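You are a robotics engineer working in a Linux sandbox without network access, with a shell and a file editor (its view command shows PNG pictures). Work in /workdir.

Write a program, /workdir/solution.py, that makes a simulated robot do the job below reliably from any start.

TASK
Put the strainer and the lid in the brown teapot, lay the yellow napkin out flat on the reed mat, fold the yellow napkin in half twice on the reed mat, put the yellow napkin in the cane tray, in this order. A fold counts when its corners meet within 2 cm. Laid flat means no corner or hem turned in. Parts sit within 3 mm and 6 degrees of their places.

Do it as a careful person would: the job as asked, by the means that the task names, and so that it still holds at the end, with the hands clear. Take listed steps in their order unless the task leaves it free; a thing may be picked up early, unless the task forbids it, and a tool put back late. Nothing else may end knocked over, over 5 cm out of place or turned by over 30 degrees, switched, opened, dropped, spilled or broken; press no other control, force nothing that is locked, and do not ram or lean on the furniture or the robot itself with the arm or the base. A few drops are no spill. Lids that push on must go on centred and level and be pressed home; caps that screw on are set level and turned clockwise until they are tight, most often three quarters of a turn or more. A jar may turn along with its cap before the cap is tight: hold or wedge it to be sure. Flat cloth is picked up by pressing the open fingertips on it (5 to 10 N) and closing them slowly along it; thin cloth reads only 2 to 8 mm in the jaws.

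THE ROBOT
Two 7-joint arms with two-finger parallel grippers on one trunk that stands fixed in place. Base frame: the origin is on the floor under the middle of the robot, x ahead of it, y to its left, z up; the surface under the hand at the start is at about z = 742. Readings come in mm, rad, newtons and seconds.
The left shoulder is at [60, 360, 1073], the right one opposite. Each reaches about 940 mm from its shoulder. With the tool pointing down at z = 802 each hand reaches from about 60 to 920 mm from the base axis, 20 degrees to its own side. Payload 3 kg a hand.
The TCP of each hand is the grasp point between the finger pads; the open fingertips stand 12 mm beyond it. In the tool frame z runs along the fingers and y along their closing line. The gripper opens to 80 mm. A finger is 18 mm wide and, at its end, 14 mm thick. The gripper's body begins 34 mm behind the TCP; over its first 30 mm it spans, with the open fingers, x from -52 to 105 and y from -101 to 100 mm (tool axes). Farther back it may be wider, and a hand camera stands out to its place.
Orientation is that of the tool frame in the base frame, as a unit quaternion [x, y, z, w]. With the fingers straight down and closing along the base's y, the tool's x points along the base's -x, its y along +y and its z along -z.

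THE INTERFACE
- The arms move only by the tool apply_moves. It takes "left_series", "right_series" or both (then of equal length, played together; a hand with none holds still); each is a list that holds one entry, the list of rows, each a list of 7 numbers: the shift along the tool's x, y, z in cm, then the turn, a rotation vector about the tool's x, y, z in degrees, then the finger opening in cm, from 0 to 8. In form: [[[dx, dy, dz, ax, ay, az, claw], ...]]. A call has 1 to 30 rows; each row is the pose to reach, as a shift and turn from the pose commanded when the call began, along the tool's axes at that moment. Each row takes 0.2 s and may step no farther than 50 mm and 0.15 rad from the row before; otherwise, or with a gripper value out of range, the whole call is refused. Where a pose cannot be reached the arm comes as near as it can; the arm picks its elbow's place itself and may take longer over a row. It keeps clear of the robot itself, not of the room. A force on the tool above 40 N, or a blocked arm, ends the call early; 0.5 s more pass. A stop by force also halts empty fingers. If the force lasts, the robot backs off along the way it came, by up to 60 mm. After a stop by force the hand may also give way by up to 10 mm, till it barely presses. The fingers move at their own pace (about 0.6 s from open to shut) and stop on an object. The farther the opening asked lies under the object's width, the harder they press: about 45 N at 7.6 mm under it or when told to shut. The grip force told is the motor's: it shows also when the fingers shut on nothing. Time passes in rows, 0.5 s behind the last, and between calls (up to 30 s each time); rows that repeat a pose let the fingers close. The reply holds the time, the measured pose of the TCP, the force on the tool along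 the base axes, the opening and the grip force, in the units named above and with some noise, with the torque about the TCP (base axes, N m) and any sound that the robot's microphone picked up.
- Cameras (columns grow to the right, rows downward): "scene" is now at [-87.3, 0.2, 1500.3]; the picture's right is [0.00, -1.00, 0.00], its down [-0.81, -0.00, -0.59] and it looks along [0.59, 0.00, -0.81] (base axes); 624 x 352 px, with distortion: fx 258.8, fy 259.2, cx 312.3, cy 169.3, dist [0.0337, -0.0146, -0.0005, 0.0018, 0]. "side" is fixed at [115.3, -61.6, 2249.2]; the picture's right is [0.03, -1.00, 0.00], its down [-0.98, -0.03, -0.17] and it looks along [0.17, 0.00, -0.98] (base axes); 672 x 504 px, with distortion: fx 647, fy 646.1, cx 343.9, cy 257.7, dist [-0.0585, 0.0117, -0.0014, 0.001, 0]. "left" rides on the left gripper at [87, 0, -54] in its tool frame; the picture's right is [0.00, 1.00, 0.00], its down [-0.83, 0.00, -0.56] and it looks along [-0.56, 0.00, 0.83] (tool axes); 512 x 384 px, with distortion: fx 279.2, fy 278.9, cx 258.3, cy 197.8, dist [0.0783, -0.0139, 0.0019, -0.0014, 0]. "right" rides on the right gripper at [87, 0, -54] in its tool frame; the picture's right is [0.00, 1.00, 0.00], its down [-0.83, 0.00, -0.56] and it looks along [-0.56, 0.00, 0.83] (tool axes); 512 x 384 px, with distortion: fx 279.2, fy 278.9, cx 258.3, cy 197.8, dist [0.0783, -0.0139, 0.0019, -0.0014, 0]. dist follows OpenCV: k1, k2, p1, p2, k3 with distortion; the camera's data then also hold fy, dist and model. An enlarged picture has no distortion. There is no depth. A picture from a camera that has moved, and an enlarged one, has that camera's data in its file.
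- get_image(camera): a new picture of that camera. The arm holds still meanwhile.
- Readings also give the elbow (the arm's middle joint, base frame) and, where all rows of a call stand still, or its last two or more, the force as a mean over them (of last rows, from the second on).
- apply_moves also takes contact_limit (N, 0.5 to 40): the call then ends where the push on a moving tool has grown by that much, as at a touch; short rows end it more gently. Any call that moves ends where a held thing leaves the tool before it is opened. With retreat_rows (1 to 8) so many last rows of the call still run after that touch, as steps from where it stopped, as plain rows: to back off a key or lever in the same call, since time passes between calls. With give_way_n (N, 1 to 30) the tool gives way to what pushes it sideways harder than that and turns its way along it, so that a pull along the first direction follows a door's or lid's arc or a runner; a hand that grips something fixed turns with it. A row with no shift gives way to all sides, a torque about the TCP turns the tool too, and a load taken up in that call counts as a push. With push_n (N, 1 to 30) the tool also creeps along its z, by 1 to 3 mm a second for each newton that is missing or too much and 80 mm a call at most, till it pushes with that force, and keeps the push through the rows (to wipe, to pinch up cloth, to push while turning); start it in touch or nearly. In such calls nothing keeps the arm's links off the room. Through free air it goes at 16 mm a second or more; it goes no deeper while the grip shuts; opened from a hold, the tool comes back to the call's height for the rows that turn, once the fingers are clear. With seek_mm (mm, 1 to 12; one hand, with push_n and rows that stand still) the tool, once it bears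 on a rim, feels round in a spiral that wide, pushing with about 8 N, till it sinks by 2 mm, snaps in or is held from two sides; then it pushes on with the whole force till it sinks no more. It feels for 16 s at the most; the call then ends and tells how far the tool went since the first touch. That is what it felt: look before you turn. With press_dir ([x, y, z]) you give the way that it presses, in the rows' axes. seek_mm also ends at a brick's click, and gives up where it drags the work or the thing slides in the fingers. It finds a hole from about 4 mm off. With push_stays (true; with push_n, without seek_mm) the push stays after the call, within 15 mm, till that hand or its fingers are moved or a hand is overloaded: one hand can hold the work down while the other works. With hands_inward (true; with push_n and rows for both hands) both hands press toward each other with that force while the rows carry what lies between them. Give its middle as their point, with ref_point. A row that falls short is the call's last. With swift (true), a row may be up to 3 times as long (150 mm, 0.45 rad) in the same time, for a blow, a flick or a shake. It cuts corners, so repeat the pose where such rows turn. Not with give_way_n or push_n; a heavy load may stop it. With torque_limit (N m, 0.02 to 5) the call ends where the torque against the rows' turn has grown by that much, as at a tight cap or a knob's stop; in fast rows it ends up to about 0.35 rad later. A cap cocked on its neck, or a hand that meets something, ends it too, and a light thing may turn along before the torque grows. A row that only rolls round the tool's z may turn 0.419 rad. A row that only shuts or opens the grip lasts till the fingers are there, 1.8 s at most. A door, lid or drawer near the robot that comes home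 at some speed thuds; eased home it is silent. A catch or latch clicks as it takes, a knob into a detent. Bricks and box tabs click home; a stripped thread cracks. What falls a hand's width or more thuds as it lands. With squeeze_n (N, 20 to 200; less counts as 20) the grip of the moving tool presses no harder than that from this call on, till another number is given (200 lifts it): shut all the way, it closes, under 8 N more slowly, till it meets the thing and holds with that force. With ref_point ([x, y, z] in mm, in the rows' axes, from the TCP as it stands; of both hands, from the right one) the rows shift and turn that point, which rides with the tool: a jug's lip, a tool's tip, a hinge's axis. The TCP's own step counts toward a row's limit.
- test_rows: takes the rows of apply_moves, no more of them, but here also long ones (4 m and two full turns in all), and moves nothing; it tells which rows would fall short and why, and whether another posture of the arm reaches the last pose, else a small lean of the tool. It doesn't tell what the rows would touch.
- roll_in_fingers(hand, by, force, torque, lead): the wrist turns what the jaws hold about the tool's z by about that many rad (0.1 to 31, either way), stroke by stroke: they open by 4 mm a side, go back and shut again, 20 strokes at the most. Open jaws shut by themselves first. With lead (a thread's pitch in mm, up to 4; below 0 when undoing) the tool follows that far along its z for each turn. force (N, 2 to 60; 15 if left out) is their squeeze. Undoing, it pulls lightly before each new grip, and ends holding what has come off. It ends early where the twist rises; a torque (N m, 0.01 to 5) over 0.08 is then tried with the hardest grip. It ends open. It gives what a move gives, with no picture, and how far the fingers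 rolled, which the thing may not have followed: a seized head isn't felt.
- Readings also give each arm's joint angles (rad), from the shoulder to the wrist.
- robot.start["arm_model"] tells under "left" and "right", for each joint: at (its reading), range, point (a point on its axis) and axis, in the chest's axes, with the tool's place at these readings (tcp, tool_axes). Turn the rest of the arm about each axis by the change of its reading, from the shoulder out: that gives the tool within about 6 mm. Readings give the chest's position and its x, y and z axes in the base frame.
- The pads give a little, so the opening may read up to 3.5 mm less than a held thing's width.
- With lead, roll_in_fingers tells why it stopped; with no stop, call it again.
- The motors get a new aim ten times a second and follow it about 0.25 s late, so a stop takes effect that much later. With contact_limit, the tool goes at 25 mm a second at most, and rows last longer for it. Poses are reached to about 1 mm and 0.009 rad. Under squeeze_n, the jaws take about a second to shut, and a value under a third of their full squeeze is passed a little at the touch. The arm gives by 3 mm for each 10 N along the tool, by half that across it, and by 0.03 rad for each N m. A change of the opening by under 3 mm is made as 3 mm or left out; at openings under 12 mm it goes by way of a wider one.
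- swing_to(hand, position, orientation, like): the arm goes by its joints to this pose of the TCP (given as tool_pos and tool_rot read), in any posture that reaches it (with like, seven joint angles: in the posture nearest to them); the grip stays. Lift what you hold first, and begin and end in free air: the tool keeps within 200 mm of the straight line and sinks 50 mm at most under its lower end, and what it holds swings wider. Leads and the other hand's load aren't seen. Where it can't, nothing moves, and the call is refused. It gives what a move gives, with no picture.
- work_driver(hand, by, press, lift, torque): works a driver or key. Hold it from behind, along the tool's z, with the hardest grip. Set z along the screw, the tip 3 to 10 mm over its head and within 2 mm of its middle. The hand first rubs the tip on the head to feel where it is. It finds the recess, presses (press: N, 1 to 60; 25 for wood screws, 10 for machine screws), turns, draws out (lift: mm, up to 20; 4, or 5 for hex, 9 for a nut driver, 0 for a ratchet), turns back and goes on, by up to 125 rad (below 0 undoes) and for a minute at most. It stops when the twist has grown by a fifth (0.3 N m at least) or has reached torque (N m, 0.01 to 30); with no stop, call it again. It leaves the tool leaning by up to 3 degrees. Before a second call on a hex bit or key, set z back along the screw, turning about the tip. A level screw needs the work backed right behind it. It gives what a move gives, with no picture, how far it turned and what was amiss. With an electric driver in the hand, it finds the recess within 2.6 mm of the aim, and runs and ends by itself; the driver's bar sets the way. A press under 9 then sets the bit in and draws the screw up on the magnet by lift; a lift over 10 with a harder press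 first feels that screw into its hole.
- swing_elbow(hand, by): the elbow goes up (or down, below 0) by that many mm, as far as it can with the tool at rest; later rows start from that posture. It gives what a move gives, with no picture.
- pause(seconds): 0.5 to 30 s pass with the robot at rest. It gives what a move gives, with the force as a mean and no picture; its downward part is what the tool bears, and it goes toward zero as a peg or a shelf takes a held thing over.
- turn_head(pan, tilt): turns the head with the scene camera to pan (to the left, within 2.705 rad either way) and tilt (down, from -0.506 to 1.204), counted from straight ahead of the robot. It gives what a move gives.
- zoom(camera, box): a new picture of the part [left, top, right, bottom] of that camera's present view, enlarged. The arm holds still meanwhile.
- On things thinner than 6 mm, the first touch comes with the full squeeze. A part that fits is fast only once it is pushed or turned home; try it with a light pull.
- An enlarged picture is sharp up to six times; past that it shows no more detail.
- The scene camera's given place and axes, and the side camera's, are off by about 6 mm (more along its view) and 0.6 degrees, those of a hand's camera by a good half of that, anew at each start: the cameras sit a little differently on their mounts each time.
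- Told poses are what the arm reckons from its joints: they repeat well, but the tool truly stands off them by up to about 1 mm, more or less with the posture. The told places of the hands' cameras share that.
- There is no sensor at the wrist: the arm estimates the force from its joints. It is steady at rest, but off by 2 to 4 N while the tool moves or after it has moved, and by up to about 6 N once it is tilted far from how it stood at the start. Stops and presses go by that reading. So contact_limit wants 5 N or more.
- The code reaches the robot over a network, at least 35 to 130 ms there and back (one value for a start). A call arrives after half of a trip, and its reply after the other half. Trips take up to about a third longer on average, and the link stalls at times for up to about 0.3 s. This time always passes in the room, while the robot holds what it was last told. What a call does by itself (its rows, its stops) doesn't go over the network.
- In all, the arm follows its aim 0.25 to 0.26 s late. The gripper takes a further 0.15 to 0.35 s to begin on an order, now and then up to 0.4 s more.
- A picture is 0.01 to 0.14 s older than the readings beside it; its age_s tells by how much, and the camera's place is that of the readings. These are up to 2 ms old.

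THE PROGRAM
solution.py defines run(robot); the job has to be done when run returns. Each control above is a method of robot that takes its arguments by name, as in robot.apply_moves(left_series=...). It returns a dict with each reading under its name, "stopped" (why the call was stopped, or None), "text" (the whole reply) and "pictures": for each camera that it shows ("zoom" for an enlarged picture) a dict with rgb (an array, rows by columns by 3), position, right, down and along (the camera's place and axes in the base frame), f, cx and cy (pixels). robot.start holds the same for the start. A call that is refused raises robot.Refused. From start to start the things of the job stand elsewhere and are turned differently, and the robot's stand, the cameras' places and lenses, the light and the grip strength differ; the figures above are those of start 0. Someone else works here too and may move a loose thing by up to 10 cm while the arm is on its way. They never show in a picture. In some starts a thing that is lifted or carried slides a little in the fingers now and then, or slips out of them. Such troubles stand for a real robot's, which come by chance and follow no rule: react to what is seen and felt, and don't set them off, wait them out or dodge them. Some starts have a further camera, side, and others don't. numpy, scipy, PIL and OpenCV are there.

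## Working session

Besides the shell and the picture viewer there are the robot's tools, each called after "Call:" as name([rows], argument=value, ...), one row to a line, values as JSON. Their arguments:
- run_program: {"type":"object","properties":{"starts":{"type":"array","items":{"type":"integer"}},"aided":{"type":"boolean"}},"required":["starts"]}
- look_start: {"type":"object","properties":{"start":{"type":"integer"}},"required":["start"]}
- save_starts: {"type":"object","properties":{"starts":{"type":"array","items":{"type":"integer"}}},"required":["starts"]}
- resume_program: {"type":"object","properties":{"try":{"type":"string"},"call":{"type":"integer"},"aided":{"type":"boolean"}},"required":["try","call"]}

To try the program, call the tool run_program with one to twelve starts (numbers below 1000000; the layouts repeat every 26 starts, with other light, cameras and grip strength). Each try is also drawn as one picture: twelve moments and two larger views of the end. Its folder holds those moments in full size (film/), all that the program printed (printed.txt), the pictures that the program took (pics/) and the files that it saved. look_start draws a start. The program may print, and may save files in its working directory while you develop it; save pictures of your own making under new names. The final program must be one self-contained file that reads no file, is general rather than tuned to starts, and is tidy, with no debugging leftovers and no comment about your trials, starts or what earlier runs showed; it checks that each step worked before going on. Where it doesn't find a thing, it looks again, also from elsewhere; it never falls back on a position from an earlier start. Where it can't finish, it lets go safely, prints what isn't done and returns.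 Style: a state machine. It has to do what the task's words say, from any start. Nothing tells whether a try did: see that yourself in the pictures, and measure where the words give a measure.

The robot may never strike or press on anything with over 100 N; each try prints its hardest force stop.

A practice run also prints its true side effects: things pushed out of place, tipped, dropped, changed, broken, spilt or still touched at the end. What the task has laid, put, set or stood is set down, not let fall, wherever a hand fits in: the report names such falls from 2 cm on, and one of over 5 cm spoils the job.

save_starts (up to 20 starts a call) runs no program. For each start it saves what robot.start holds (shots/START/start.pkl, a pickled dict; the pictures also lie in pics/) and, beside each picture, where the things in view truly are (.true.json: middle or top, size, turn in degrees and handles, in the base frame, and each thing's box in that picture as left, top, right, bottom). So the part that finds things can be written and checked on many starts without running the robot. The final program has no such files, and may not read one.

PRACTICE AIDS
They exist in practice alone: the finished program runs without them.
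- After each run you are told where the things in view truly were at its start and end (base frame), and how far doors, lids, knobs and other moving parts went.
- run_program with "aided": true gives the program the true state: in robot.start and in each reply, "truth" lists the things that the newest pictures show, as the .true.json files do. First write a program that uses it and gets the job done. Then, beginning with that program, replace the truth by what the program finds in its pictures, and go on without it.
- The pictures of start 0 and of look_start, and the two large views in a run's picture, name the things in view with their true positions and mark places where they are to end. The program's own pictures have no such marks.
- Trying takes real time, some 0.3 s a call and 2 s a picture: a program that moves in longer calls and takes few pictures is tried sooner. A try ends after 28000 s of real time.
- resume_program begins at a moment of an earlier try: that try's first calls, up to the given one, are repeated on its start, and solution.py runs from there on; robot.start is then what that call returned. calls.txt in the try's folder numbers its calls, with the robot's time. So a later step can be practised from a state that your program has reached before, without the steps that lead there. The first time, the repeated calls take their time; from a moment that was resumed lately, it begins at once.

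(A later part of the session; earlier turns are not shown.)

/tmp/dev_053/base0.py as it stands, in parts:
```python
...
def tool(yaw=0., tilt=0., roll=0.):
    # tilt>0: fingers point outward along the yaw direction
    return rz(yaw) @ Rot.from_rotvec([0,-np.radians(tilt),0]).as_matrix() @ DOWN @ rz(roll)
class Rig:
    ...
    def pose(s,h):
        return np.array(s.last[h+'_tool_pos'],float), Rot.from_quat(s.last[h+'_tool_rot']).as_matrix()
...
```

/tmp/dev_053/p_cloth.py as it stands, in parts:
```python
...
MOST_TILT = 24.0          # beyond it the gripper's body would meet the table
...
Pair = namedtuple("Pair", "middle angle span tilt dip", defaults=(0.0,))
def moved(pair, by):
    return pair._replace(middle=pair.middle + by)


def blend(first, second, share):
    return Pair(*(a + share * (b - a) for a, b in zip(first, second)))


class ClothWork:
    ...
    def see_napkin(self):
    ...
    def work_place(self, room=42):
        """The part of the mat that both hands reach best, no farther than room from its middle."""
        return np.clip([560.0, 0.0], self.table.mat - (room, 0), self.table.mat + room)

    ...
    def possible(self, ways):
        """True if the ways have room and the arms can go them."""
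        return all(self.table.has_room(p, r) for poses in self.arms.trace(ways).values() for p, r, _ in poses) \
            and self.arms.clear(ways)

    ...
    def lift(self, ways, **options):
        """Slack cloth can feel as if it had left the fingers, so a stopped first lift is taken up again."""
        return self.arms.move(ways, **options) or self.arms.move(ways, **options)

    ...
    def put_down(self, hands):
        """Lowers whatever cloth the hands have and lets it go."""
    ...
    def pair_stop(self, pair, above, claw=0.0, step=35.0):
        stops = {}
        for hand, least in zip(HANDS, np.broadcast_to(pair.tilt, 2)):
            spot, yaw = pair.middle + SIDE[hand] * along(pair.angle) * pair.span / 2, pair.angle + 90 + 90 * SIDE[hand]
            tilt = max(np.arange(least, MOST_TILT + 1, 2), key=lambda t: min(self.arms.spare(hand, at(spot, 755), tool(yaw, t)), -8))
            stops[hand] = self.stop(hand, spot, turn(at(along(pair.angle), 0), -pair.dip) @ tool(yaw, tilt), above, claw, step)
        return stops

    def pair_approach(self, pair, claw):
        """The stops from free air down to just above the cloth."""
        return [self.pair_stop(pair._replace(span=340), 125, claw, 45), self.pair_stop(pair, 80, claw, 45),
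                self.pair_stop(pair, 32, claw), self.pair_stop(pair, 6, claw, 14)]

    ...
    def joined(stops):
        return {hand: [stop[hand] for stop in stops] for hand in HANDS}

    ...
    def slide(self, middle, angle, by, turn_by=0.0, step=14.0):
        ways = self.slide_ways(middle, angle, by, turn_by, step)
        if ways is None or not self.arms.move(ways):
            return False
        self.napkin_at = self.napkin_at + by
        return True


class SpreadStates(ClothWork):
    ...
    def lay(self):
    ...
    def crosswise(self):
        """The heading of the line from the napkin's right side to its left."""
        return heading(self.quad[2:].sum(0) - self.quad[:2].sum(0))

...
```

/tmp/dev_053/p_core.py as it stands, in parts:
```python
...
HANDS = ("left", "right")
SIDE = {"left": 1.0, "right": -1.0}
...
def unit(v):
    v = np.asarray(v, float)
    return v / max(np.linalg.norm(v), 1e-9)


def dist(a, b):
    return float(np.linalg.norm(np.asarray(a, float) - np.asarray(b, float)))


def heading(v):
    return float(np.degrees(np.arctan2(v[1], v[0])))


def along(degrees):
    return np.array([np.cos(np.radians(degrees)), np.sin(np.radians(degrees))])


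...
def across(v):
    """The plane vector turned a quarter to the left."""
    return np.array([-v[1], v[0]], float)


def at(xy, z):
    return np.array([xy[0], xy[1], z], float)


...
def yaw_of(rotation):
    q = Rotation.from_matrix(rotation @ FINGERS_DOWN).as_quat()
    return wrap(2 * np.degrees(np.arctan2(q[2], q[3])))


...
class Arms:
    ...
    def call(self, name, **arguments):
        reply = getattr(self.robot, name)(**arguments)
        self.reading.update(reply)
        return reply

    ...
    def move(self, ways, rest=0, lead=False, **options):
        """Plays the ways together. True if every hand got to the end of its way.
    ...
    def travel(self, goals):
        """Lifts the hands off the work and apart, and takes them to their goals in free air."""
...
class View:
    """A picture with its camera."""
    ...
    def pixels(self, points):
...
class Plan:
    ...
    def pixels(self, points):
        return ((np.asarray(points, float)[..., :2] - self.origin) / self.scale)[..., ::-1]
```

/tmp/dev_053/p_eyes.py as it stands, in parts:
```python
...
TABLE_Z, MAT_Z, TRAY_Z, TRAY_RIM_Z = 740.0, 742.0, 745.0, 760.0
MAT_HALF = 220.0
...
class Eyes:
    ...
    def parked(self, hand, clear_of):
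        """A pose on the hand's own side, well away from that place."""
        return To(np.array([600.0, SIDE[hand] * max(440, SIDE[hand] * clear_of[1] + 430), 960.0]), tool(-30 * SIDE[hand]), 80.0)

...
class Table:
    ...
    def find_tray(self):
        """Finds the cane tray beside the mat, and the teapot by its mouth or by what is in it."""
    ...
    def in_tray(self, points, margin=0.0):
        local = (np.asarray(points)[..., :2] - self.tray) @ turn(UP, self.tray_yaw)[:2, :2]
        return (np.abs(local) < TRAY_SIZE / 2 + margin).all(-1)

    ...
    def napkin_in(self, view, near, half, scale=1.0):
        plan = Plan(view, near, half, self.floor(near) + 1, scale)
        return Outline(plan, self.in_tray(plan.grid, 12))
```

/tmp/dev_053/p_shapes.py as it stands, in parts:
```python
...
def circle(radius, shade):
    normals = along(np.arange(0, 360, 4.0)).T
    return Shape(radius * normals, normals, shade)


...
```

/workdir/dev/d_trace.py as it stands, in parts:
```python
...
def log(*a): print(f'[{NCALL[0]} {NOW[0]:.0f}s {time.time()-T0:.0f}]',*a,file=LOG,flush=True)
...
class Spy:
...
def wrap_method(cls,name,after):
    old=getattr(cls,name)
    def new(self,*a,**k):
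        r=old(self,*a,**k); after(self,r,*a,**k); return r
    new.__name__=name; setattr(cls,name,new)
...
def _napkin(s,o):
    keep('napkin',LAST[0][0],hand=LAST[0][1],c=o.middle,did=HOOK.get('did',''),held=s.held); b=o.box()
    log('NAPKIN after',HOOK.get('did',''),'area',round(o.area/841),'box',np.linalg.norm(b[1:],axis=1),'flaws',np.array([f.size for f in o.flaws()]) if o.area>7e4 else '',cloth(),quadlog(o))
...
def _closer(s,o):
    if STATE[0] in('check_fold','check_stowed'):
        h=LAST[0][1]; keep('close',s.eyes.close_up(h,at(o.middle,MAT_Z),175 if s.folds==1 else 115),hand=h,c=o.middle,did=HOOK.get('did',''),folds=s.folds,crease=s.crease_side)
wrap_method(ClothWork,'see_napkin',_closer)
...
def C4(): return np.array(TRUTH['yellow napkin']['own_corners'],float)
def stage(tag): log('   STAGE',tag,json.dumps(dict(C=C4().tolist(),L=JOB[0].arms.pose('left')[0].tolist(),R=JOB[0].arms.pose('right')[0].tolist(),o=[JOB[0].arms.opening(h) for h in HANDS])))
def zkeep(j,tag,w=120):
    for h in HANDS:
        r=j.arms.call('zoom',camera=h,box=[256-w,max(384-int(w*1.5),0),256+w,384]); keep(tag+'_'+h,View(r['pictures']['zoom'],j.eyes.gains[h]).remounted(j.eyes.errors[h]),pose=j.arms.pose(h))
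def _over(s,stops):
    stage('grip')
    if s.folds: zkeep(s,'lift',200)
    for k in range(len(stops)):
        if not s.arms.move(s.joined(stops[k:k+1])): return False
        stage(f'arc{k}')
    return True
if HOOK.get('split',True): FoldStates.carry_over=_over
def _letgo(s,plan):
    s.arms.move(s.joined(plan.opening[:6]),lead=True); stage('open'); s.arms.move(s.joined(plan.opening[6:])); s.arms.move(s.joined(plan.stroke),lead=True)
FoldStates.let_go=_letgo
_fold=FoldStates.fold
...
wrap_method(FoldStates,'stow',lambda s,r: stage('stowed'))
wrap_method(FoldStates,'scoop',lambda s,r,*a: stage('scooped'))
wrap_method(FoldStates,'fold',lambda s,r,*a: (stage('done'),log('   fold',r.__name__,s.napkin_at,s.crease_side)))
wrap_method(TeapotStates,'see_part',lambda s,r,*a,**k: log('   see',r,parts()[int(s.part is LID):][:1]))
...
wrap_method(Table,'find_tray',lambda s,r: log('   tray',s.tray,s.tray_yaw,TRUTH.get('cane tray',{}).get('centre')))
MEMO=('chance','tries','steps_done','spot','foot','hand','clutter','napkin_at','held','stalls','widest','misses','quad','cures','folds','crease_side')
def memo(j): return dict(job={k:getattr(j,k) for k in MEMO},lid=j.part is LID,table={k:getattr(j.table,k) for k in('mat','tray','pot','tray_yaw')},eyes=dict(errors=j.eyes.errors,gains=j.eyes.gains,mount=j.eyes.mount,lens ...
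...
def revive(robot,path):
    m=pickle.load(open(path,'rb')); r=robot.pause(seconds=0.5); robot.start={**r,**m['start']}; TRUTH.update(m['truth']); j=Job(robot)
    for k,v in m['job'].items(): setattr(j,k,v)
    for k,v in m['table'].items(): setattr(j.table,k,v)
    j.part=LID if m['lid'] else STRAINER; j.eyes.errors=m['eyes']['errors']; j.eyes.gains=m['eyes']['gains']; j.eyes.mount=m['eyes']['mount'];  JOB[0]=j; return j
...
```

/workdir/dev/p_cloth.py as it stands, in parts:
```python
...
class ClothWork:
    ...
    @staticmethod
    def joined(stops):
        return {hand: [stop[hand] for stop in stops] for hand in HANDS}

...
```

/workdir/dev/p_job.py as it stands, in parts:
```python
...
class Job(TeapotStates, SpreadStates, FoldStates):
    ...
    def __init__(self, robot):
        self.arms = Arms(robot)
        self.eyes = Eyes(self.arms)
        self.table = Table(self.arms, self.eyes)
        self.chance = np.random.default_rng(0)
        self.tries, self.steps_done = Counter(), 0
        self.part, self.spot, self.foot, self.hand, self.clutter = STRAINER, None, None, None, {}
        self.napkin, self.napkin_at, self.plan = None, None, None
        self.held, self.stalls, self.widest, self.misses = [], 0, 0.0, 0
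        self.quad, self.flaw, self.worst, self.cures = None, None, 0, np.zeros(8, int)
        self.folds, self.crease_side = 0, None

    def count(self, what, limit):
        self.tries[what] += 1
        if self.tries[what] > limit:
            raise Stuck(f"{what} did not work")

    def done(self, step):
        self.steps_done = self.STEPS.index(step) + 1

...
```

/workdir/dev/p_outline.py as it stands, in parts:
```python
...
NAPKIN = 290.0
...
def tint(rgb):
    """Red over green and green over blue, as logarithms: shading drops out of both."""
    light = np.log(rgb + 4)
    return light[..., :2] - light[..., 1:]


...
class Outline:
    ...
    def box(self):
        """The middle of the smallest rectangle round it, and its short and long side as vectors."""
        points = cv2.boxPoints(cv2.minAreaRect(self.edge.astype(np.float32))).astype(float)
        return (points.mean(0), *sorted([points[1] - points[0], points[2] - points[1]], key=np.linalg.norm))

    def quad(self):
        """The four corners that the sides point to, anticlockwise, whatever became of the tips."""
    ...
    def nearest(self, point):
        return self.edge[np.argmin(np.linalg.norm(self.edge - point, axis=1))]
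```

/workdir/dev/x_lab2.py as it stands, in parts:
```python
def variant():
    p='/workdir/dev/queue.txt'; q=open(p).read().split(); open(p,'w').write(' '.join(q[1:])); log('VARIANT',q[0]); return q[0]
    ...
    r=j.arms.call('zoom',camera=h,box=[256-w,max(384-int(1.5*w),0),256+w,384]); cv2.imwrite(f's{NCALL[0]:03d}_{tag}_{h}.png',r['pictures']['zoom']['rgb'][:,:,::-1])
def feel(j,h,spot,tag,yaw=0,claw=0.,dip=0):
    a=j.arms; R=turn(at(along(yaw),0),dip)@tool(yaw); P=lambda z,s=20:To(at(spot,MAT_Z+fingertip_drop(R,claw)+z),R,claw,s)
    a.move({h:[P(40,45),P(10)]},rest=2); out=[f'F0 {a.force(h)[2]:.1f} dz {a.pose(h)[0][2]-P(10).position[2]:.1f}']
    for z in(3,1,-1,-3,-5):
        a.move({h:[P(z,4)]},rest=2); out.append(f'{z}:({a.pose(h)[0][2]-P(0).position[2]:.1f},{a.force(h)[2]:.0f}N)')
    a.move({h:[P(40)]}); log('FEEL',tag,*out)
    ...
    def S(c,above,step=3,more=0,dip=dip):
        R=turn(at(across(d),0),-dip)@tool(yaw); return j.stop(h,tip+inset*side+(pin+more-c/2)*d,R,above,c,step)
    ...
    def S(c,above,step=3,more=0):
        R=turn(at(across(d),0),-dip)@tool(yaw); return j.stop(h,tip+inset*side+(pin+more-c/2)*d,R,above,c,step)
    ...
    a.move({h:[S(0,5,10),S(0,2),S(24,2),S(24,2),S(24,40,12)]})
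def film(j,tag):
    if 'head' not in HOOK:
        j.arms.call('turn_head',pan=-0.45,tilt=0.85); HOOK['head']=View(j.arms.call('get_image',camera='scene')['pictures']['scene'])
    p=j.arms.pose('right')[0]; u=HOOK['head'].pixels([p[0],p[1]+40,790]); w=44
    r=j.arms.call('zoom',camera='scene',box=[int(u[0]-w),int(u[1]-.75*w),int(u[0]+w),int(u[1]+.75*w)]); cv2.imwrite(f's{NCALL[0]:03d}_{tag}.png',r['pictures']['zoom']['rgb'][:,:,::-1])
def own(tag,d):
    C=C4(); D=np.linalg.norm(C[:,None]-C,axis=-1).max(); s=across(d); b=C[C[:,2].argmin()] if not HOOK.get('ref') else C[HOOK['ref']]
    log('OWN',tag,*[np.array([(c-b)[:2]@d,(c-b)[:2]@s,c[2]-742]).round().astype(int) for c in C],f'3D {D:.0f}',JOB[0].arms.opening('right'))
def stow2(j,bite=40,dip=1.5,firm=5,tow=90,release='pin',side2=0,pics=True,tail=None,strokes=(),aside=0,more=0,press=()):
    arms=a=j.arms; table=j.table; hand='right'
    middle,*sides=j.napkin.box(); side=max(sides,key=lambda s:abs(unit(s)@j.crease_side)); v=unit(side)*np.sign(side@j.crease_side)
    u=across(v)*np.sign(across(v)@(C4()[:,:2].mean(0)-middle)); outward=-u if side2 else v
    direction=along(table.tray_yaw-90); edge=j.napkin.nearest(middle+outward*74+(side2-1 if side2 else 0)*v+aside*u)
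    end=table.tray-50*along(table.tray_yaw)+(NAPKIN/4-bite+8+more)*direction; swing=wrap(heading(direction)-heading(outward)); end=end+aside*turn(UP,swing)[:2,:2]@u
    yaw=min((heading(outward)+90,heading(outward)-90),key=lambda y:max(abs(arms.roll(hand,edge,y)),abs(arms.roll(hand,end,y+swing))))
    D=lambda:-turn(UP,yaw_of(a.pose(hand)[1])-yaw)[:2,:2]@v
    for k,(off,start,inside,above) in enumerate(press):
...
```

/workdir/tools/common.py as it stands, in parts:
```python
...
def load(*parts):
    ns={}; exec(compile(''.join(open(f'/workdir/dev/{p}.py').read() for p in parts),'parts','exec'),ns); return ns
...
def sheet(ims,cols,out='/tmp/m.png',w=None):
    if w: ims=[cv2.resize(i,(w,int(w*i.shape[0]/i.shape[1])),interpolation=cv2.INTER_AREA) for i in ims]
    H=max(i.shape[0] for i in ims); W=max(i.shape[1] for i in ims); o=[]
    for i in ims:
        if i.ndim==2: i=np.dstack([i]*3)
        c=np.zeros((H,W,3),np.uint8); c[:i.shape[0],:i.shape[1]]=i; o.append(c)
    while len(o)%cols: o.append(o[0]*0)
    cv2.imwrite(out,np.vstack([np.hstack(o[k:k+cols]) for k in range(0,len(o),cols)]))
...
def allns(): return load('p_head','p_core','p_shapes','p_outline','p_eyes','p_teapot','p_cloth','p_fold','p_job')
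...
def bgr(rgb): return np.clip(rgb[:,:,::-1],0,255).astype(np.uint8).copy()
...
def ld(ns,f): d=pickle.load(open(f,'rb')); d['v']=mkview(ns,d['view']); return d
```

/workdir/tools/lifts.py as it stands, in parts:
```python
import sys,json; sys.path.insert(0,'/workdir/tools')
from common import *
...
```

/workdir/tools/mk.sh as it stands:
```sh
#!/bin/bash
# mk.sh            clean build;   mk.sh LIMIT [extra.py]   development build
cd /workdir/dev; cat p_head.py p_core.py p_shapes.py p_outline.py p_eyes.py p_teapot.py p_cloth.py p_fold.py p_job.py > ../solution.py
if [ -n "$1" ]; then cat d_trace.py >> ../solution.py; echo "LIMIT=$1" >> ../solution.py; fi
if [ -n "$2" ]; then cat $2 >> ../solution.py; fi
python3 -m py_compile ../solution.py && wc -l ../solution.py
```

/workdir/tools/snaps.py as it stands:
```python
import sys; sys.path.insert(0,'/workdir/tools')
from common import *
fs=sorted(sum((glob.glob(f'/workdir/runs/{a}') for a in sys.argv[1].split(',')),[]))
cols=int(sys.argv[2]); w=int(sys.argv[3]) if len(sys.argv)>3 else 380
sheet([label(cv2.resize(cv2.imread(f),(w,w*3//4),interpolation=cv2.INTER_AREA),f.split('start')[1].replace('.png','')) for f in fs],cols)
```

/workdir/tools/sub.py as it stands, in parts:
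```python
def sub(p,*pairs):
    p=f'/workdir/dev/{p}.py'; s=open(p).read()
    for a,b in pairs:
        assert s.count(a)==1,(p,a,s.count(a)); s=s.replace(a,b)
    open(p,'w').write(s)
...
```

View /tmp/m.png

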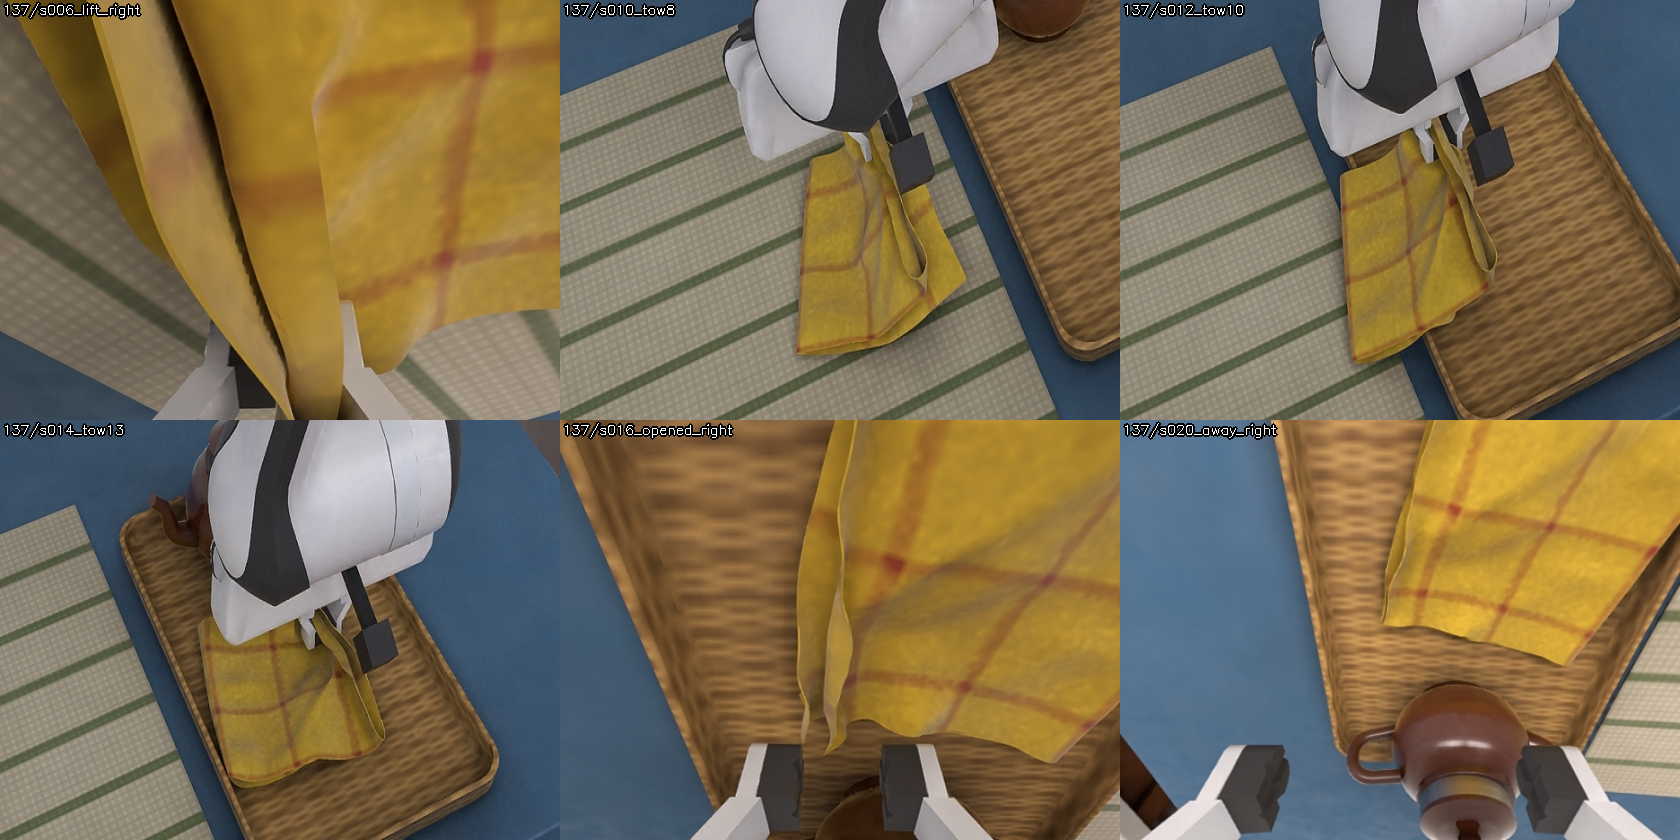

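```bash
cd /workdir; cp -r dev dev_bak_0800; cat > dev/p_fold.py <<'E'


# ---------------------------------------------------------------- folding and stowing the napkin

# The way of the held edge over the crease: how far along and how high, in lengths of the flap.
ARC = ((0.3, 0.45), (0.65, 0.8), (1.0, 1.0), (1.35, 0.78), (1.65, 0.5), (1.88, 0.2))
# A fold is made with the hands (the one farther from the robot first) this far in from the sides and tilted by this
# much. Only upright fingers get under two loose layers, so the hand at the first crease makes room.
INSETS = ((14.0, 14.0), (14.0, 10.0))
TILTS = ((0.0, 0.0), (0.0, MOST_TILT))
PAST = (5.0, 5.0)         # mm that the edge is taken past the far end, since the flap draws back
# An edge of one, two or four layers is scooped with the outer finger dipped by this many degrees and the fingertips
# aimed this far under the mat's top; this bite of it is taken, and let go at this height.
Style = namedtuple("Style", "dip firm bite height")
STYLES = (Style(0.5, 3.0, 28.0, 4.0), Style(0.7, 3.0, 38.0, 6.0), Style(1.5, 5.0, 49.0, 6.0))
# An edge of the napkin: where the hands meet it, and the way out from it.
Edge = namedtuple("Edge", "pair outward")
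Fold = namedtuple("Fold", "near over far")
TOW = 70.0                # the fingers tow the packet this high: its end still trails
ASIDE, SKEW = 45.0, 17.0  # held this far beside its middle, it trails this many degrees askew


def corners_of(middle, angle, length, width):
    """A rectangle whose long side has this heading: near right, far right, far left and near left."""
    forward = along((angle + 90) % 180 - 90)
    return middle + np.array([[-1, -1], [1, -1], [1, 1], [-1, 1]]) @ np.array([length * forward, width * across(forward)]) / 2


class EdgeWork(ClothWork):
    """Taking up an edge with all its layers, and laying it down."""

    @property
    def style(self):
        """The style for the layers that there are; each miss makes the next scoop deeper."""
        style, misses = STYLES[len(self.creases)], min(self.misses, 2)
        return style._replace(dip=style.dip + 0.6 * misses, firm=style.firm + misses, bite=style.bite + 3 * misses)

    def edge_stops(self, edge, dip, steps):
        """A step tells how far inside the edge the inner finger stands, the opening, the height and the pace."""
        pair = edge.pair._replace(dip=-dip * np.sign(edge.outward @ along(edge.pair.angle - 90)))
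        return [self.pair_stop(moved(pair, (claw / 2 - inside) * edge.outward), above, claw, step) for inside, claw, above, step in steps]

    def approach_edge(self, edge):
        return self.pair_approach(moved(edge.pair, (4 - self.style.bite / 2) * edge.outward), self.style.bite + 8)

    def take_edge(self, edge, hands):
        """The inner finger pins the edge while the outer one scoops it up. If a layer is missed, the edge is put back."""
        arms, (dip, firm, bite, _) = self.arms, self.style
        closing = self.edge_stops(edge, dip, [(bite, claw, -firm, 3) for claw in (bite + 8, *np.linspace(bite + 8, 0, 12), 0)])
        if not (arms.move(self.joined(self.approach_edge(edge)[hands != HANDS:], hands)) and arms.move(self.joined(closing, hands), lead=True)):
            self.put_down(hands)
        else:
            self.lift(self.joined(self.edge_stops(edge, dip, [(bite, 0, 5, 3), (bite + 8, 0, 22, 8)]), hands), rest=1)
            if all(self.has_all_layers(hand, edge) for hand in hands):
                return True
            self.lay_edge(edge, hands)
        self.misses += 1
        return False

    def has_all_layers(self, hand, edge):
        """True if the hand has cloth, not rolled up if it is a loose corner, and none still lies where the edge lay."""
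        spot = edge.pair.middle + SIDE[hand] * along(edge.pair.angle) * edge.pair.span / 2
        loose = not self.creases or (spot - edge.pair.middle) @ self.creases[0] <= 0
        if not 0.8 < self.arms.opening(hand) < (6.5 if loose else 20):
            return False
        view = self.eyes.view(hand)
        probes = [at(spot - inside * edge.outward + aside * across(edge.outward), MAT_Z + 1) for inside in (4, 8, 12) for aside in (-5, 0, 5)]
        columns, rows = np.clip(view.pixels(probes), 0, view.size - 1).astype(int).T
        return np.mean(tint(view.rgb[rows, columns])[:, 1] > 0.45) < 0.3

    def laying_stops(self, edge):
        """The stops for letting go with the inner finger at rest, and for stroking the edge flat while that finger pins it."""
        _, _, bite, height = self.style
        opening = [(bite, claw, height, 5) for claw in (0, 8, 16, 24, 24)]
        back = [(bite, 24, 50, 14), (66, 4, 50, 35), (66, 4, 12, 14), (66, 4, height - 7, 3)]
        stroke = [(66, claw, height - 7, 9) for claw in np.linspace(4, 74, 14)] + [(66, 74, 45, 12)]
        return self.edge_stops(edge, -2.2, opening + back), self.edge_stops(edge, -2.2, stroke)

    def lay_edge(self, edge, hands):
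        for stops in self.laying_stops(edge):
            self.arms.move(self.joined(stops, hands), lead=True)


class FoldStates(EdgeWork):
    """Each fold takes the near end by its two corners and lays it on the far end."""

    def plan_fold(self, quad, tilt=0.0):
        """The fold of this quad, whose corners are near right, far right, far left and near left."""
        folds, (dip, _, bite, height) = len(self.creases), self.style
        insets, tilts = np.array([INSETS[folds], np.maximum(TILTS[folds], tilt)])[:, ::1 if quad[3, 0] > quad[0, 0] else -1]
        near, far = (Pair((left + right + unit(left - right) * np.diff(insets)) / 2, heading(left - right),
                          dist(left, right) - insets.sum(), tilts, dip) for left, right in (quad[[3, 0]], quad[[2, 1]]))
        forward = unit(far.middle - near.middle)
        far = Pair(far.middle + PAST[folds] * forward, far.angle, near.span, tilts, 2.2)
        first, last = moved(near, bite * forward), moved(far, -bite * forward)
        over = [self.pair_stop(blend(first, last, way / 2), rise * dist(first.middle, last.middle) / 2, step=22) for way, rise in ARC]
        return Fold(Edge(near, -forward), over + [self.pair_stop(last, height + 6, step=10)], Edge(far, forward))

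    def awkwardness(self, plan):
        """How near the ends of the fold come to the limits of the arms or to the teapot."""
        cost = 0.0
        for stop in (self.approach_edge(plan.near)[-1], *self.laying_stops(plan.far)[1][-2:]):
            for hand, (position, rotation, *_) in stop.items():
                spare = self.arms.spare(hand, position, rotation)
                cost += max(40 - spare, 0) + 0.4 * max(spare - 290, 0) + 500 * abs(rotation[2, 1])
                cost += 5 * max(165 - dist(position[:2], self.table.pot), 0)
        return cost / 3

    def places_on_mat(self, half):
        """Middles at which a thing that reaches this far along x and y lies well within the mat."""
        room = np.minimum(MAT_HALF - 10 - np.asarray(half), 70)
        return [self.table.mat + room * (x, y) for x in (-1, 0, 1) for y in (-0.3, 0.4, 1)]

    def can_fold(self, plan):
        return self.possible(self.joined(self.approach_edge(plan.near) + plan.over + self.laying_stops(plan.far)[1][-2:]))

    def fold(self, quad):
        self.count("folding the napkin", 16)
        plan = next(filter(self.can_fold, (self.plan_fold(quad, tilt) for tilt in (0, 3, 6))), None)
        if plan is None:
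            return self.turn_strip if self.creases else self.draw_near
        if self.take_edge(plan.near, HANDS):
            if self.carry_over(plan.over):
                self.lay_edge(plan.far, HANDS)
                self.napkin_at, self.misses = (quad.sum(0) + 2 * quad[1:3].sum(0)) / 8, 0
                self.creases.append(plan.near.outward)
            self.put_down(HANDS)
        return self.check_fold if self.creases else self.spread

    def carry_over(self, stops):
        return self.arms.move(self.joined(stops), rest=1)

    def fold_once(self):
        return self.fold(self.quad)

    def draw_near(self):
        middle, angle = self.quad.mean(0), self.crosswise()
        if not self.slide(middle - 60 * along(angle - 90), angle, self.work_place(58) - middle, 90 - angle):
            return self.lay_again
        return self.spread

    def strip_places(self, middle):
        """How the strip may lie for the second fold, as (heading, middle, fold), the handiest first."""
        options = []
        for goal in (33, 147):
            corners = corners_of(np.zeros(2), goal, NAPKIN, NAPKIN / 2)
            options += [(goal, place, self.plan_fold(place + corners)) for place in self.places_on_mat(corners.max(0))]
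        return sorted(options, key=lambda o: self.awkwardness(o[2]) + 0.05 * dist(o[1], middle))

    def turn_strip(self):
        """Slides the strip round until it points away, as far as the arms need to work side by side at its ends."""
        self.count("turning the napkin", 10)
        middle, _, long = self.napkin.box()
        angle = heading(long) % 180
        for goal, place, plan in self.strip_places(middle):
            if self.can_fold(plan) and self.slide(middle, angle, place - middle, goal - angle):
                self.creases[0] = along(heading(self.creases[0]) + goal - angle)
                return self.check_fold
        return self.start_over

    def fold_again(self):
        return self.fold(self.napkin.lengthwise())

    def lies_folded(self, napkin):
        """True if the outline is the rectangle that the folds so far should leave."""
        _, short, long = napkin.box()
        size = np.linalg.norm([short, long], axis=1)
        return bool((np.abs(size - (NAPKIN / 2, NAPKIN / len(self.creases))) < 19).all()) and napkin.area > 0.85 * size.prod()

    def check_fold(self):
        self.napkin = self.see_napkin()
        if not self.lies_folded(self.napkin):
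            return self.start_over
        if len(self.creases) == 1:
            return self.fold_again if abs(self.creases[0][1]) > 0.7 else self.turn_strip
        self.done("fold the napkin in half twice")
        self.table.find_tray()
        return self.stow

    def start_over(self):
        self.count("folding the napkin afresh", 4)
        self.held, self.stalls, self.widest, self.misses, self.creases = [], 0, 0.0, 0, []
        for what in ("spreading the napkin", "smoothing the napkin", "drawing the napkin taut"):
            del self.tries[what]
        return self.spread

    def stow(self):
        """Takes the packet by its open end, next to the four corners, and tows it over the rim into the tray."""
        self.count("stowing the napkin", 8)
        arms, table, hands = self.arms, self.table, HANDS[1:]
        middle, *sides = self.napkin.box()
        aside, outward = (min((sign * unit(side) for side in sides for sign in (1, -1)), key=crease.dot) for crease in self.creases)
        side = np.sign(aside @ across(outward))
        near = Edge(Pair(self.napkin.nearest(middle + NAPKIN / 4 * outward + ASIDE * aside), heading(outward) + 90, 0.0, 0.0), outward)
        lengthwise = along(table.tray_yaw)
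        place = table.tray - (62 + 12 * side) * lengthwise
        far = Edge(Pair(place + (side * ASIDE) * lengthwise - 77 * across(lengthwise), table.tray_yaw, 0.0, 0.0), -across(lengthwise))
        arms.travel({"right": self.approach_edge(near)[1]["right"], "left": self.eyes.parked("left", near.pair.middle)})
        if not self.take_edge(near, hands):
            return self.check_fold
        if not arms.move(self.joined(self.tow_stops(near, far, side), hands)):
            self.put_down(hands)
            return self.check_fold
        self.lay_edge(far, hands)
        self.napkin_at, self.misses = place, 0
        return self.check_stowed

    def tow_stops(self, near, far, side):
        """A curve on which the packet swings round behind the hand, then straight over the rim and down."""
        course, start = along(heading(far.outward) + side * SKEW), self.arms.aim["right"][0][:2]
        end = far.pair.middle - self.style.bite * far.outward
        knots = np.array([start, start + 90 * along(heading(near.outward) + side * SKEW - 55), end - 270 * course, end - 200 * course])
        stops = []
        for share in np.linspace(0, 1, 11)[1:]:
            spot = np.array([1, 3, 3, 1]) * share ** np.arange(4) * (1 - share) ** np.arange(3, -1, -1) @ knots
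            pair = blend(near.pair, far.pair, min(1.6 * share, 1))._replace(middle=spot)
            stops.append(self.pair_stop(pair, 30 + (TOW - 30) * share, step=18))
        return stops + [self.pair_stop(far.pair._replace(middle=end - back * course), above, step=step)
                        for back, above, step in ((160, TOW, 20), (75, TOW - 3, 18), (42, 50, 15), (15, 25, 15), (0, 8, 8))]

    def check_stowed(self):
        napkin = self.see_napkin()
        if not (self.lies_folded(napkin) and self.table.in_tray(napkin.edge, 3).all()):
            return self.start_over
        self.done("put the napkin in the tray")
        return None
E
cat > /tmp/e.py <<'E'
import sys; sys.path.insert(0,'/workdir/tools')
from sub import *
sub('p_cloth',("    def joined(stops):\n        return {hand: [stop[hand] for stop in stops] for hand in HANDS}","    def joined(stops, hands=HANDS):\n        return {hand: [stop[hand] for stop in stops] for hand in hands}"))
sub('p_job',("self.folds, self.crease_side = 0, None","self.creases = []  # for each fold made, the way from the napkin's middle to the crease"))
sub('d_trace',("175 if s.folds==1 else 115),hand=h,c=o.middle,did=HOOK.get('did',''),folds=s.folds,crease=s.crease_side)","175 if len(s.creases)==1 else 115),hand=h,c=o.middle,did=HOOK.get('did',''),creases=list(s.creases))"),
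 ("did=HOOK.get('did',''),held=s.held)","did=HOOK.get('did',''),held=s.held,creases=list(s.creases))"),
 ("    if s.folds: zkeep(s,'lift',200)\n    for k in range(len(stops)):\n        if not s.arms.move(s.joined(stops[k:k+1])): return False\n        stage(f'arc{k}')\n    return True","    r=s.arms.move(s.joined(stops),rest=1); stage('arc7'); return r"),
 ("def _letgo(s,plan):\n    s.arms.move(s.joined(plan.opening[:6]),lead=True); stage('open'); s.arms.move(s.joined(plan.opening[6:])); s.arms.move(s.joined(plan.stroke),lead=True)\nFoldStates.let_go=_letgo",
  "def _letgo(s,edge,hands):\n    stage('down')\n    for k,stops in enumerate(s.laying_stops(edge)): s.arms.move(s.joined(stops,hands),lead=True); k or stage('open')\nEdgeWork.lay_edge=_letgo\nwrap_method(EdgeWork,'has_all_layers',lambda s,r,h,e: log('   layers',h,r,s.arms.opening(h),json.dumps([np.round(e.pair.middle+SIDE[h]*along(e.pair.angle)*e.pair.span/2,1).tolist(),np.round(e.outward,3).tolist()])))"),
 ("wrap_method(FoldStates,'scoop',lambda s,r,*a: stage('scooped'))","wrap_method(EdgeWork,'take_edge',lambda s,r,*a: len(s.creases)==2 and stage('scooped'))"),
 ("s.napkin_at,s.crease_side)","s.napkin_at,s.creases)"),
 ("'folds','crease_side')","'creases')"))
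E
python3 /tmp/e.py; grep -n "folds\|crease_side\|FIRM" dev/p_*.py dev/d_trace.py
```

```text
dev/p_fold.py:89:        folds, (dip, _, bite, height) = len(self.creases), self.style
dev/p_fold.py:90:        insets, tilts = np.array([INSETS[folds], np.maximum(TILTS[folds], tilt)])[:, ::1 if quad[3, 0] > quad[0, 0] else -1]
dev/p_fold.py:94:        far = Pair(far.middle + PAST[folds] * forward, far.angle, near.span, tilts, 2.2)
dev/p_fold.py:165:        """True if the outline is the rectangle that the folds so far should leave."""
dev/p_head.py:1:"""Puts the strainer and the lid in the teapot, lays the napkin out flat, folds it twice and stows it in the tray.
```

```bash
cd /workdir; python3 - <<'E'
s=open('dev/x_lab2.py').read()
head=s[:s.index('def feel(')]+s[s.index('def film('):s.index('def stow2(')]
open('dev/x_lab3.py','w').write(head+'''
_stage=stage
def stage(tag):
    _stage(tag); j=JOB[0]; own(tag,along(yaw_of(j.arms.pose('right')[1])-90))
    if tag in('down','open','stowed'): film(j,tag)
def packet(j): j.napkin=j.see_napkin(); own('seen',-j.creases[1])
def creep(j,T=25):
    a=j.arms; C=C4(); c=C[:,:2].mean(0); m=j.see_napkin().middle; spot=c+unit(m-c)*16; S=lambda z,st:j.stop('right',spot,tool(0),z,0,st)
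    a.travel({'right':S(120,45)}); a.move({'right':[S(30,30),S(0,4)]},rest=2); own('pressed',along(-90)); a.call('pause',seconds=T); a.move({'right':[S(40,10)]},rest=3); own('after',along(-90))
def spin(j,by,shift=(0,0)):
    a=j.arms; m=j.napkin.middle; y0=-by/2+30; S=lambda k,z,st:j.stop('right',m+k*np.array(shift),tool(y0+k*by),z,80,st)
    a.travel({'right':S(0,120,45),'left':j.eyes.parked('left',m)}); a.move({'right':[S(0,30,40),S(0,10,12),S(0,1,3)]+[S(k,1,10) for k in np.linspace(0,1,20)]+[S(1,40,12)]})
    j.creases=[along(heading(c)+by) for c in j.creases]; j.napkin_at=m+shift; packet(j)
def run(robot):
    j=revive(Spy(robot),'/workdir/runs/059_start137/memo_end.pkl'); a=j.arms; HOOK['ref']=1; STATE[0]='stow'; j.creases=[along(237),along(147)]; j.misses=0
    d=pickle.load(open(sorted(__import__('glob').glob('/workdir/runs/059_start137/v*napkin.pkl'))[0],'rb')); v=View.__new__(View); v.__dict__.update(d['view']); v.rgb=v.rgb.astype(np.float32)
    j.napkin=j.table.napkin_in(v,d['c'],280); own('start',along(-33))
    exec(variant())
''')
E
echo "log(j.stow().__name__);snap(j,'end',['right']);log(j.check_stowed());creep(j)" > dev/queue.txt; tools/mk.sh 900 x_lab3.py; cat tools/fake.py | head -40
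```

```text
1754 ../solution.py
# a kinematic stand-in for the robot: catches coding slips before a real run
import sys,pickle,glob,json,os,numpy as np
from scipy.spatial.transform import Rotation
class Refused(Exception): pass
class Fake:
    Refused=Refused
    def __init__(s,start,looks):
        s.start=pickle.load(open(f'/workdir/shots/{start}/start.pkl','rb')); T={}
        for f in glob.glob(f'/workdir/shots/{start}/pics/*.true.json'):
            d=json.load(open(f))
            for t in (d if isinstance(d,list) else d.get('things',d)): T[t['name']]=t
        s.start['truth']=list(T.values()); s.r={k:v for k,v in s.start.items() if k!='pictures'}; s.looks=looks; s.k=0
    def out(s,**k): return {**s.r,'stopped':None,'text':'',**k}
    def apply_moves(s,left_series=None,right_series=None,**o):
        for h,ser in (('left',left_series),('right',right_series)):
            if not ser: continue
            rows=np.array(ser[0]); assert len(rows)<=30; prev=np.zeros(7)
            for r in rows:
                assert np.linalg.norm(r[:3]-prev[:3])<=5.0*(3 if o.get('swift') else 1),('step',r,prev); assert 0<=r[6]<=8
                assert (Rotation.from_rotvec(prev[3:6],degrees=True).inv()*Rotation.from_rotvec(r[3:6],degrees=True)).magnitude()<=0.15*(3 if o.get('swift') else 1),('turn',r,prev); prev=r
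            R=Rotation.from_quat(s.r[h+'_tool_rot']); s.r[h+'_tool_pos']=(np.array(s.r[h+'_tool_pos'])+R.apply(r[:3]*10)).tolist()
            s.r[h+'_tool_rot']=(R*Rotation.from_rotvec(r[3:6],degrees=True)).as_quat().tolist(); s.r[h+'_opening']=max(r[6]*10,2.0)
        s.r['t']=s.r['t']+0.2*len(rows)+0.6
        return s.out()
    def test_rows(s,**k): return {'text':'ok'}
    def swing_to(s,**k): return s.out()
    def pause(s,seconds): return s.out()
    def get_image(s,camera): return s.out(pictures=s.start['pictures'])
    def zoom(s,camera,box):
        if camera!='scene': s.k+=1
        v=pickle.load(open(s.looks[s.k%len(s.looks)],'rb'))['view']
        return s.out(pictures={'zoom':dict(rgb=v['rgb'],position=v['position'],right=v['axes'][0],down=v['axes'][1],along=v['axes'][2],f=v['focal'][0],cx=v['centre'][0],cy=v['centre'][1])})
if __name__=='__main__':
    st=int(sys.argv[1]); looks=sorted(glob.glob(sys.argv[2])); os.makedirs(f'/tmp/fake_start{st}',exist_ok=True); os.chdir(f'/tmp/fake_start{st}'); open('log.txt','w')
    ns={}; exec(compile(open('/workdir/solution.py').read(),'solution.py','exec'),ns); ns['run'](Fake(st,looks))
```

Call:
resume_program(try="059_start137", call=170, aided=true)

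```text
start 137: the program ran to its end; ended at 357 s after 24 calls; force stops 0; side effects: none; picture: runs/076_start137/film.png
truly, at the start (base frame, mm): teapot strainer middle [672.0, 234.0, 768.0], turned -63.0 degrees; brown teapot lid middle [681.0, 424.0, 756.0], turned 13.0 degrees; yellow napkin middle [468.0, 339.0, 760.0], its own corners [[391.0, 335.0, 741.0], [465.0, 270.0, 741.0], [586.0, 335.0, 741.0], [418.0, 376.0, 759.0]], 22% lying open; reed mat top [565.0, -20.0, 742.0], turned 0.0 degrees; tea tray top [547.0, -370.0, 745.0], turned -90.0 degrees; brown teapot middle [670.0, -370.0, 785.0], turned -90.0 degrees; cane tray middle [547.0, -370.0, 751.0], turned -90.0 degrees
truly, at the end (base frame, mm): yellow napkin middle [639.0, 10.0, 745.0], its own corners [[717.0, 35.0, 743.0], [713.0, 23.0, 745.0], [731.0, 30.0, 754.0], [734.0, 25.0, 758.0]], 26% lying open; reed mat top [565.0, -20.0, 742.0], turned 0.0 degrees; tea tray top [547.0, -370.0, 745.0], turned -90.0 degrees; brown teapot middle [670.0, -370.0, 785.0], turned -90.0 degrees; cane tray middle [547.0, -370.0, 751.0], turned -90.0 degrees
```

```bash
cd /workdir; grep -v STAGE runs/076*/log.txt | cut -c1-220; python3 tools/snaps.py '076*/s0*.png' 2 700
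```

```text
[1 297s 2] OWN start [5 2 4] [0 0 1] [-8  3  9] [-2  1 14] 3D 14 79.9
[1 297s 2] VARIANT log(j.stow().__name__);snap(j,'end',['right']);log(j.check_stowed());creep(j)
[5 309s 48]    lift True [(2.6, 22.0)] open 0.22 near 24 all 51 [[688, 43, 764], [685, 21, 755], [686, 59, 784], [684, 52, 796]]
[6 309s 49]    layers right False 2.6 [[715.3, -0.6], [0.81, -0.586]]
[6 309s 49] OWN down [-11  20  22] [ 0  0 13] [-22  31  42] [-19  24  54] 3D 51 2.6
[10 315s 75] OWN open [ 4 14  1] [0 0 1] [-17  23  28] [ 4 23 24] 3D 40 4.0
[12 320s 94] OWN scooped [-4 12  1] [0 0 3] [10 16 12] [16 14 16] 3D 25 73.9
[12 320s 94] OWN stowed [-4 12  1] [0 0 3] [10 16 12] [16 14 16] 3D 25 73.9
[13 320s 95] check_fold
[16 324s 101] NAPKIN after  area 27 box [152.  154.4] flaws  open 0.26 near 13 all 25 [[717, 35, 743], [713, 23, 745], [731, 30, 754], [734, 25, 758]] 
[16 324s 101] <bound method FoldStates.start_over of <<run_path>.Job object at 0x7f741d7b5d30>>
[18 326s 104] NAPKIN after  area 27 box [151.7 153.9] flaws  open 0.26 near 13 all 25 [[717, 35, 743], [713, 23, 745], [731, 30, 754], [734, 25, 758]] 
[19 329s 108]    TEXT ['right hand out of reach, approached as far as the arm can: row 11 (row 11: the arm would meet the other arm; short by 47.0 mm and 0.052 rad)']
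[19 329s 108]    move False {'right': (0.0, 0.0)}
[20 330s 111]    TEXT ['right hand out of reach, approached as far as the arm can: row 1 (row 1: the arm would meet the other arm; short by 11.0 mm and 0.0 rad)']
[20 330s 111]    move False {'right': (0.0, 0.0)}
[21 330s 111]    REFUSED swing_to it found no way there; nothing moved
[22 331s 113]    TEXT ['right hand out of reach, approached as far as the arm can: row 1 (row 1: the arm would meet the other arm; short by 28.0 mm and 0.017 rad)']
[22 331s 113]    move False {'right': (0.0, 0.0)}
[22 331s 113] OWN pressed [-12   4   1] [0 0 3] [-7 18 12] [-2 21 16] 3D 25 0.0
[24 357s 133]    TEXT ['right hand out of reach, approached as far as the arm can: row 1 (row 1: the arm would meet the other arm; short by 10.0 mm and 0.0 rad)']
[24 357s 133]    move False {'right': (0.0, 0.0)}
[24 357s 133] OWN after [-12   4   1] [0 0 3] [-7 18 12] [-2 21 16] 3D 25 0.0
```

```bash
cd /workdir; ls runs/076*/; python3 - <<'E'
import sys,json; sys.path.insert(0,'/workdir/tools')
from common import *
ns=allns(); ims=[]
f=sorted(glob.glob('/workdir/runs/076*/v*stow_right.pkl'))[0]; d=ld(ns,f); v=d['v']; im=bgr(v.rgb)
spot=np.array([715.3,-.6]); o=np.array([.81,-.586])
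for i in(4,8,12):
    for a in(-5,0,5): cv2.circle(im,tuple(map(int,v.pixels(ns['at'](spot-i*o+a*ns['across'](o),743)))),2,(255,0,0),-1)
for c in d['truth']['yellow napkin']['own_corners']: cv2.circle(im,tuple(map(int,v.pixels(np.array(c,float)))),3,(0,0,255),-1)
ims=[im]+[cv2.imread(f) for f in sorted(glob.glob('/workdir/runs/076*/s0*.png'))[:3]]
sheet(ims,2,w=700)
E
```

```text
calls.txt
film
film.png
log.txt
pics
printed.txt
s009_down.png
s011_open.png
s013_stowed.png
s014_end_right.png
solution.py
v0006_stow_right.pkl
v0016_stow_left.pkl
v0016_stow_napkin.pkl
v0018_stow_left.pkl
v0018_stow_napkin.pkl
```

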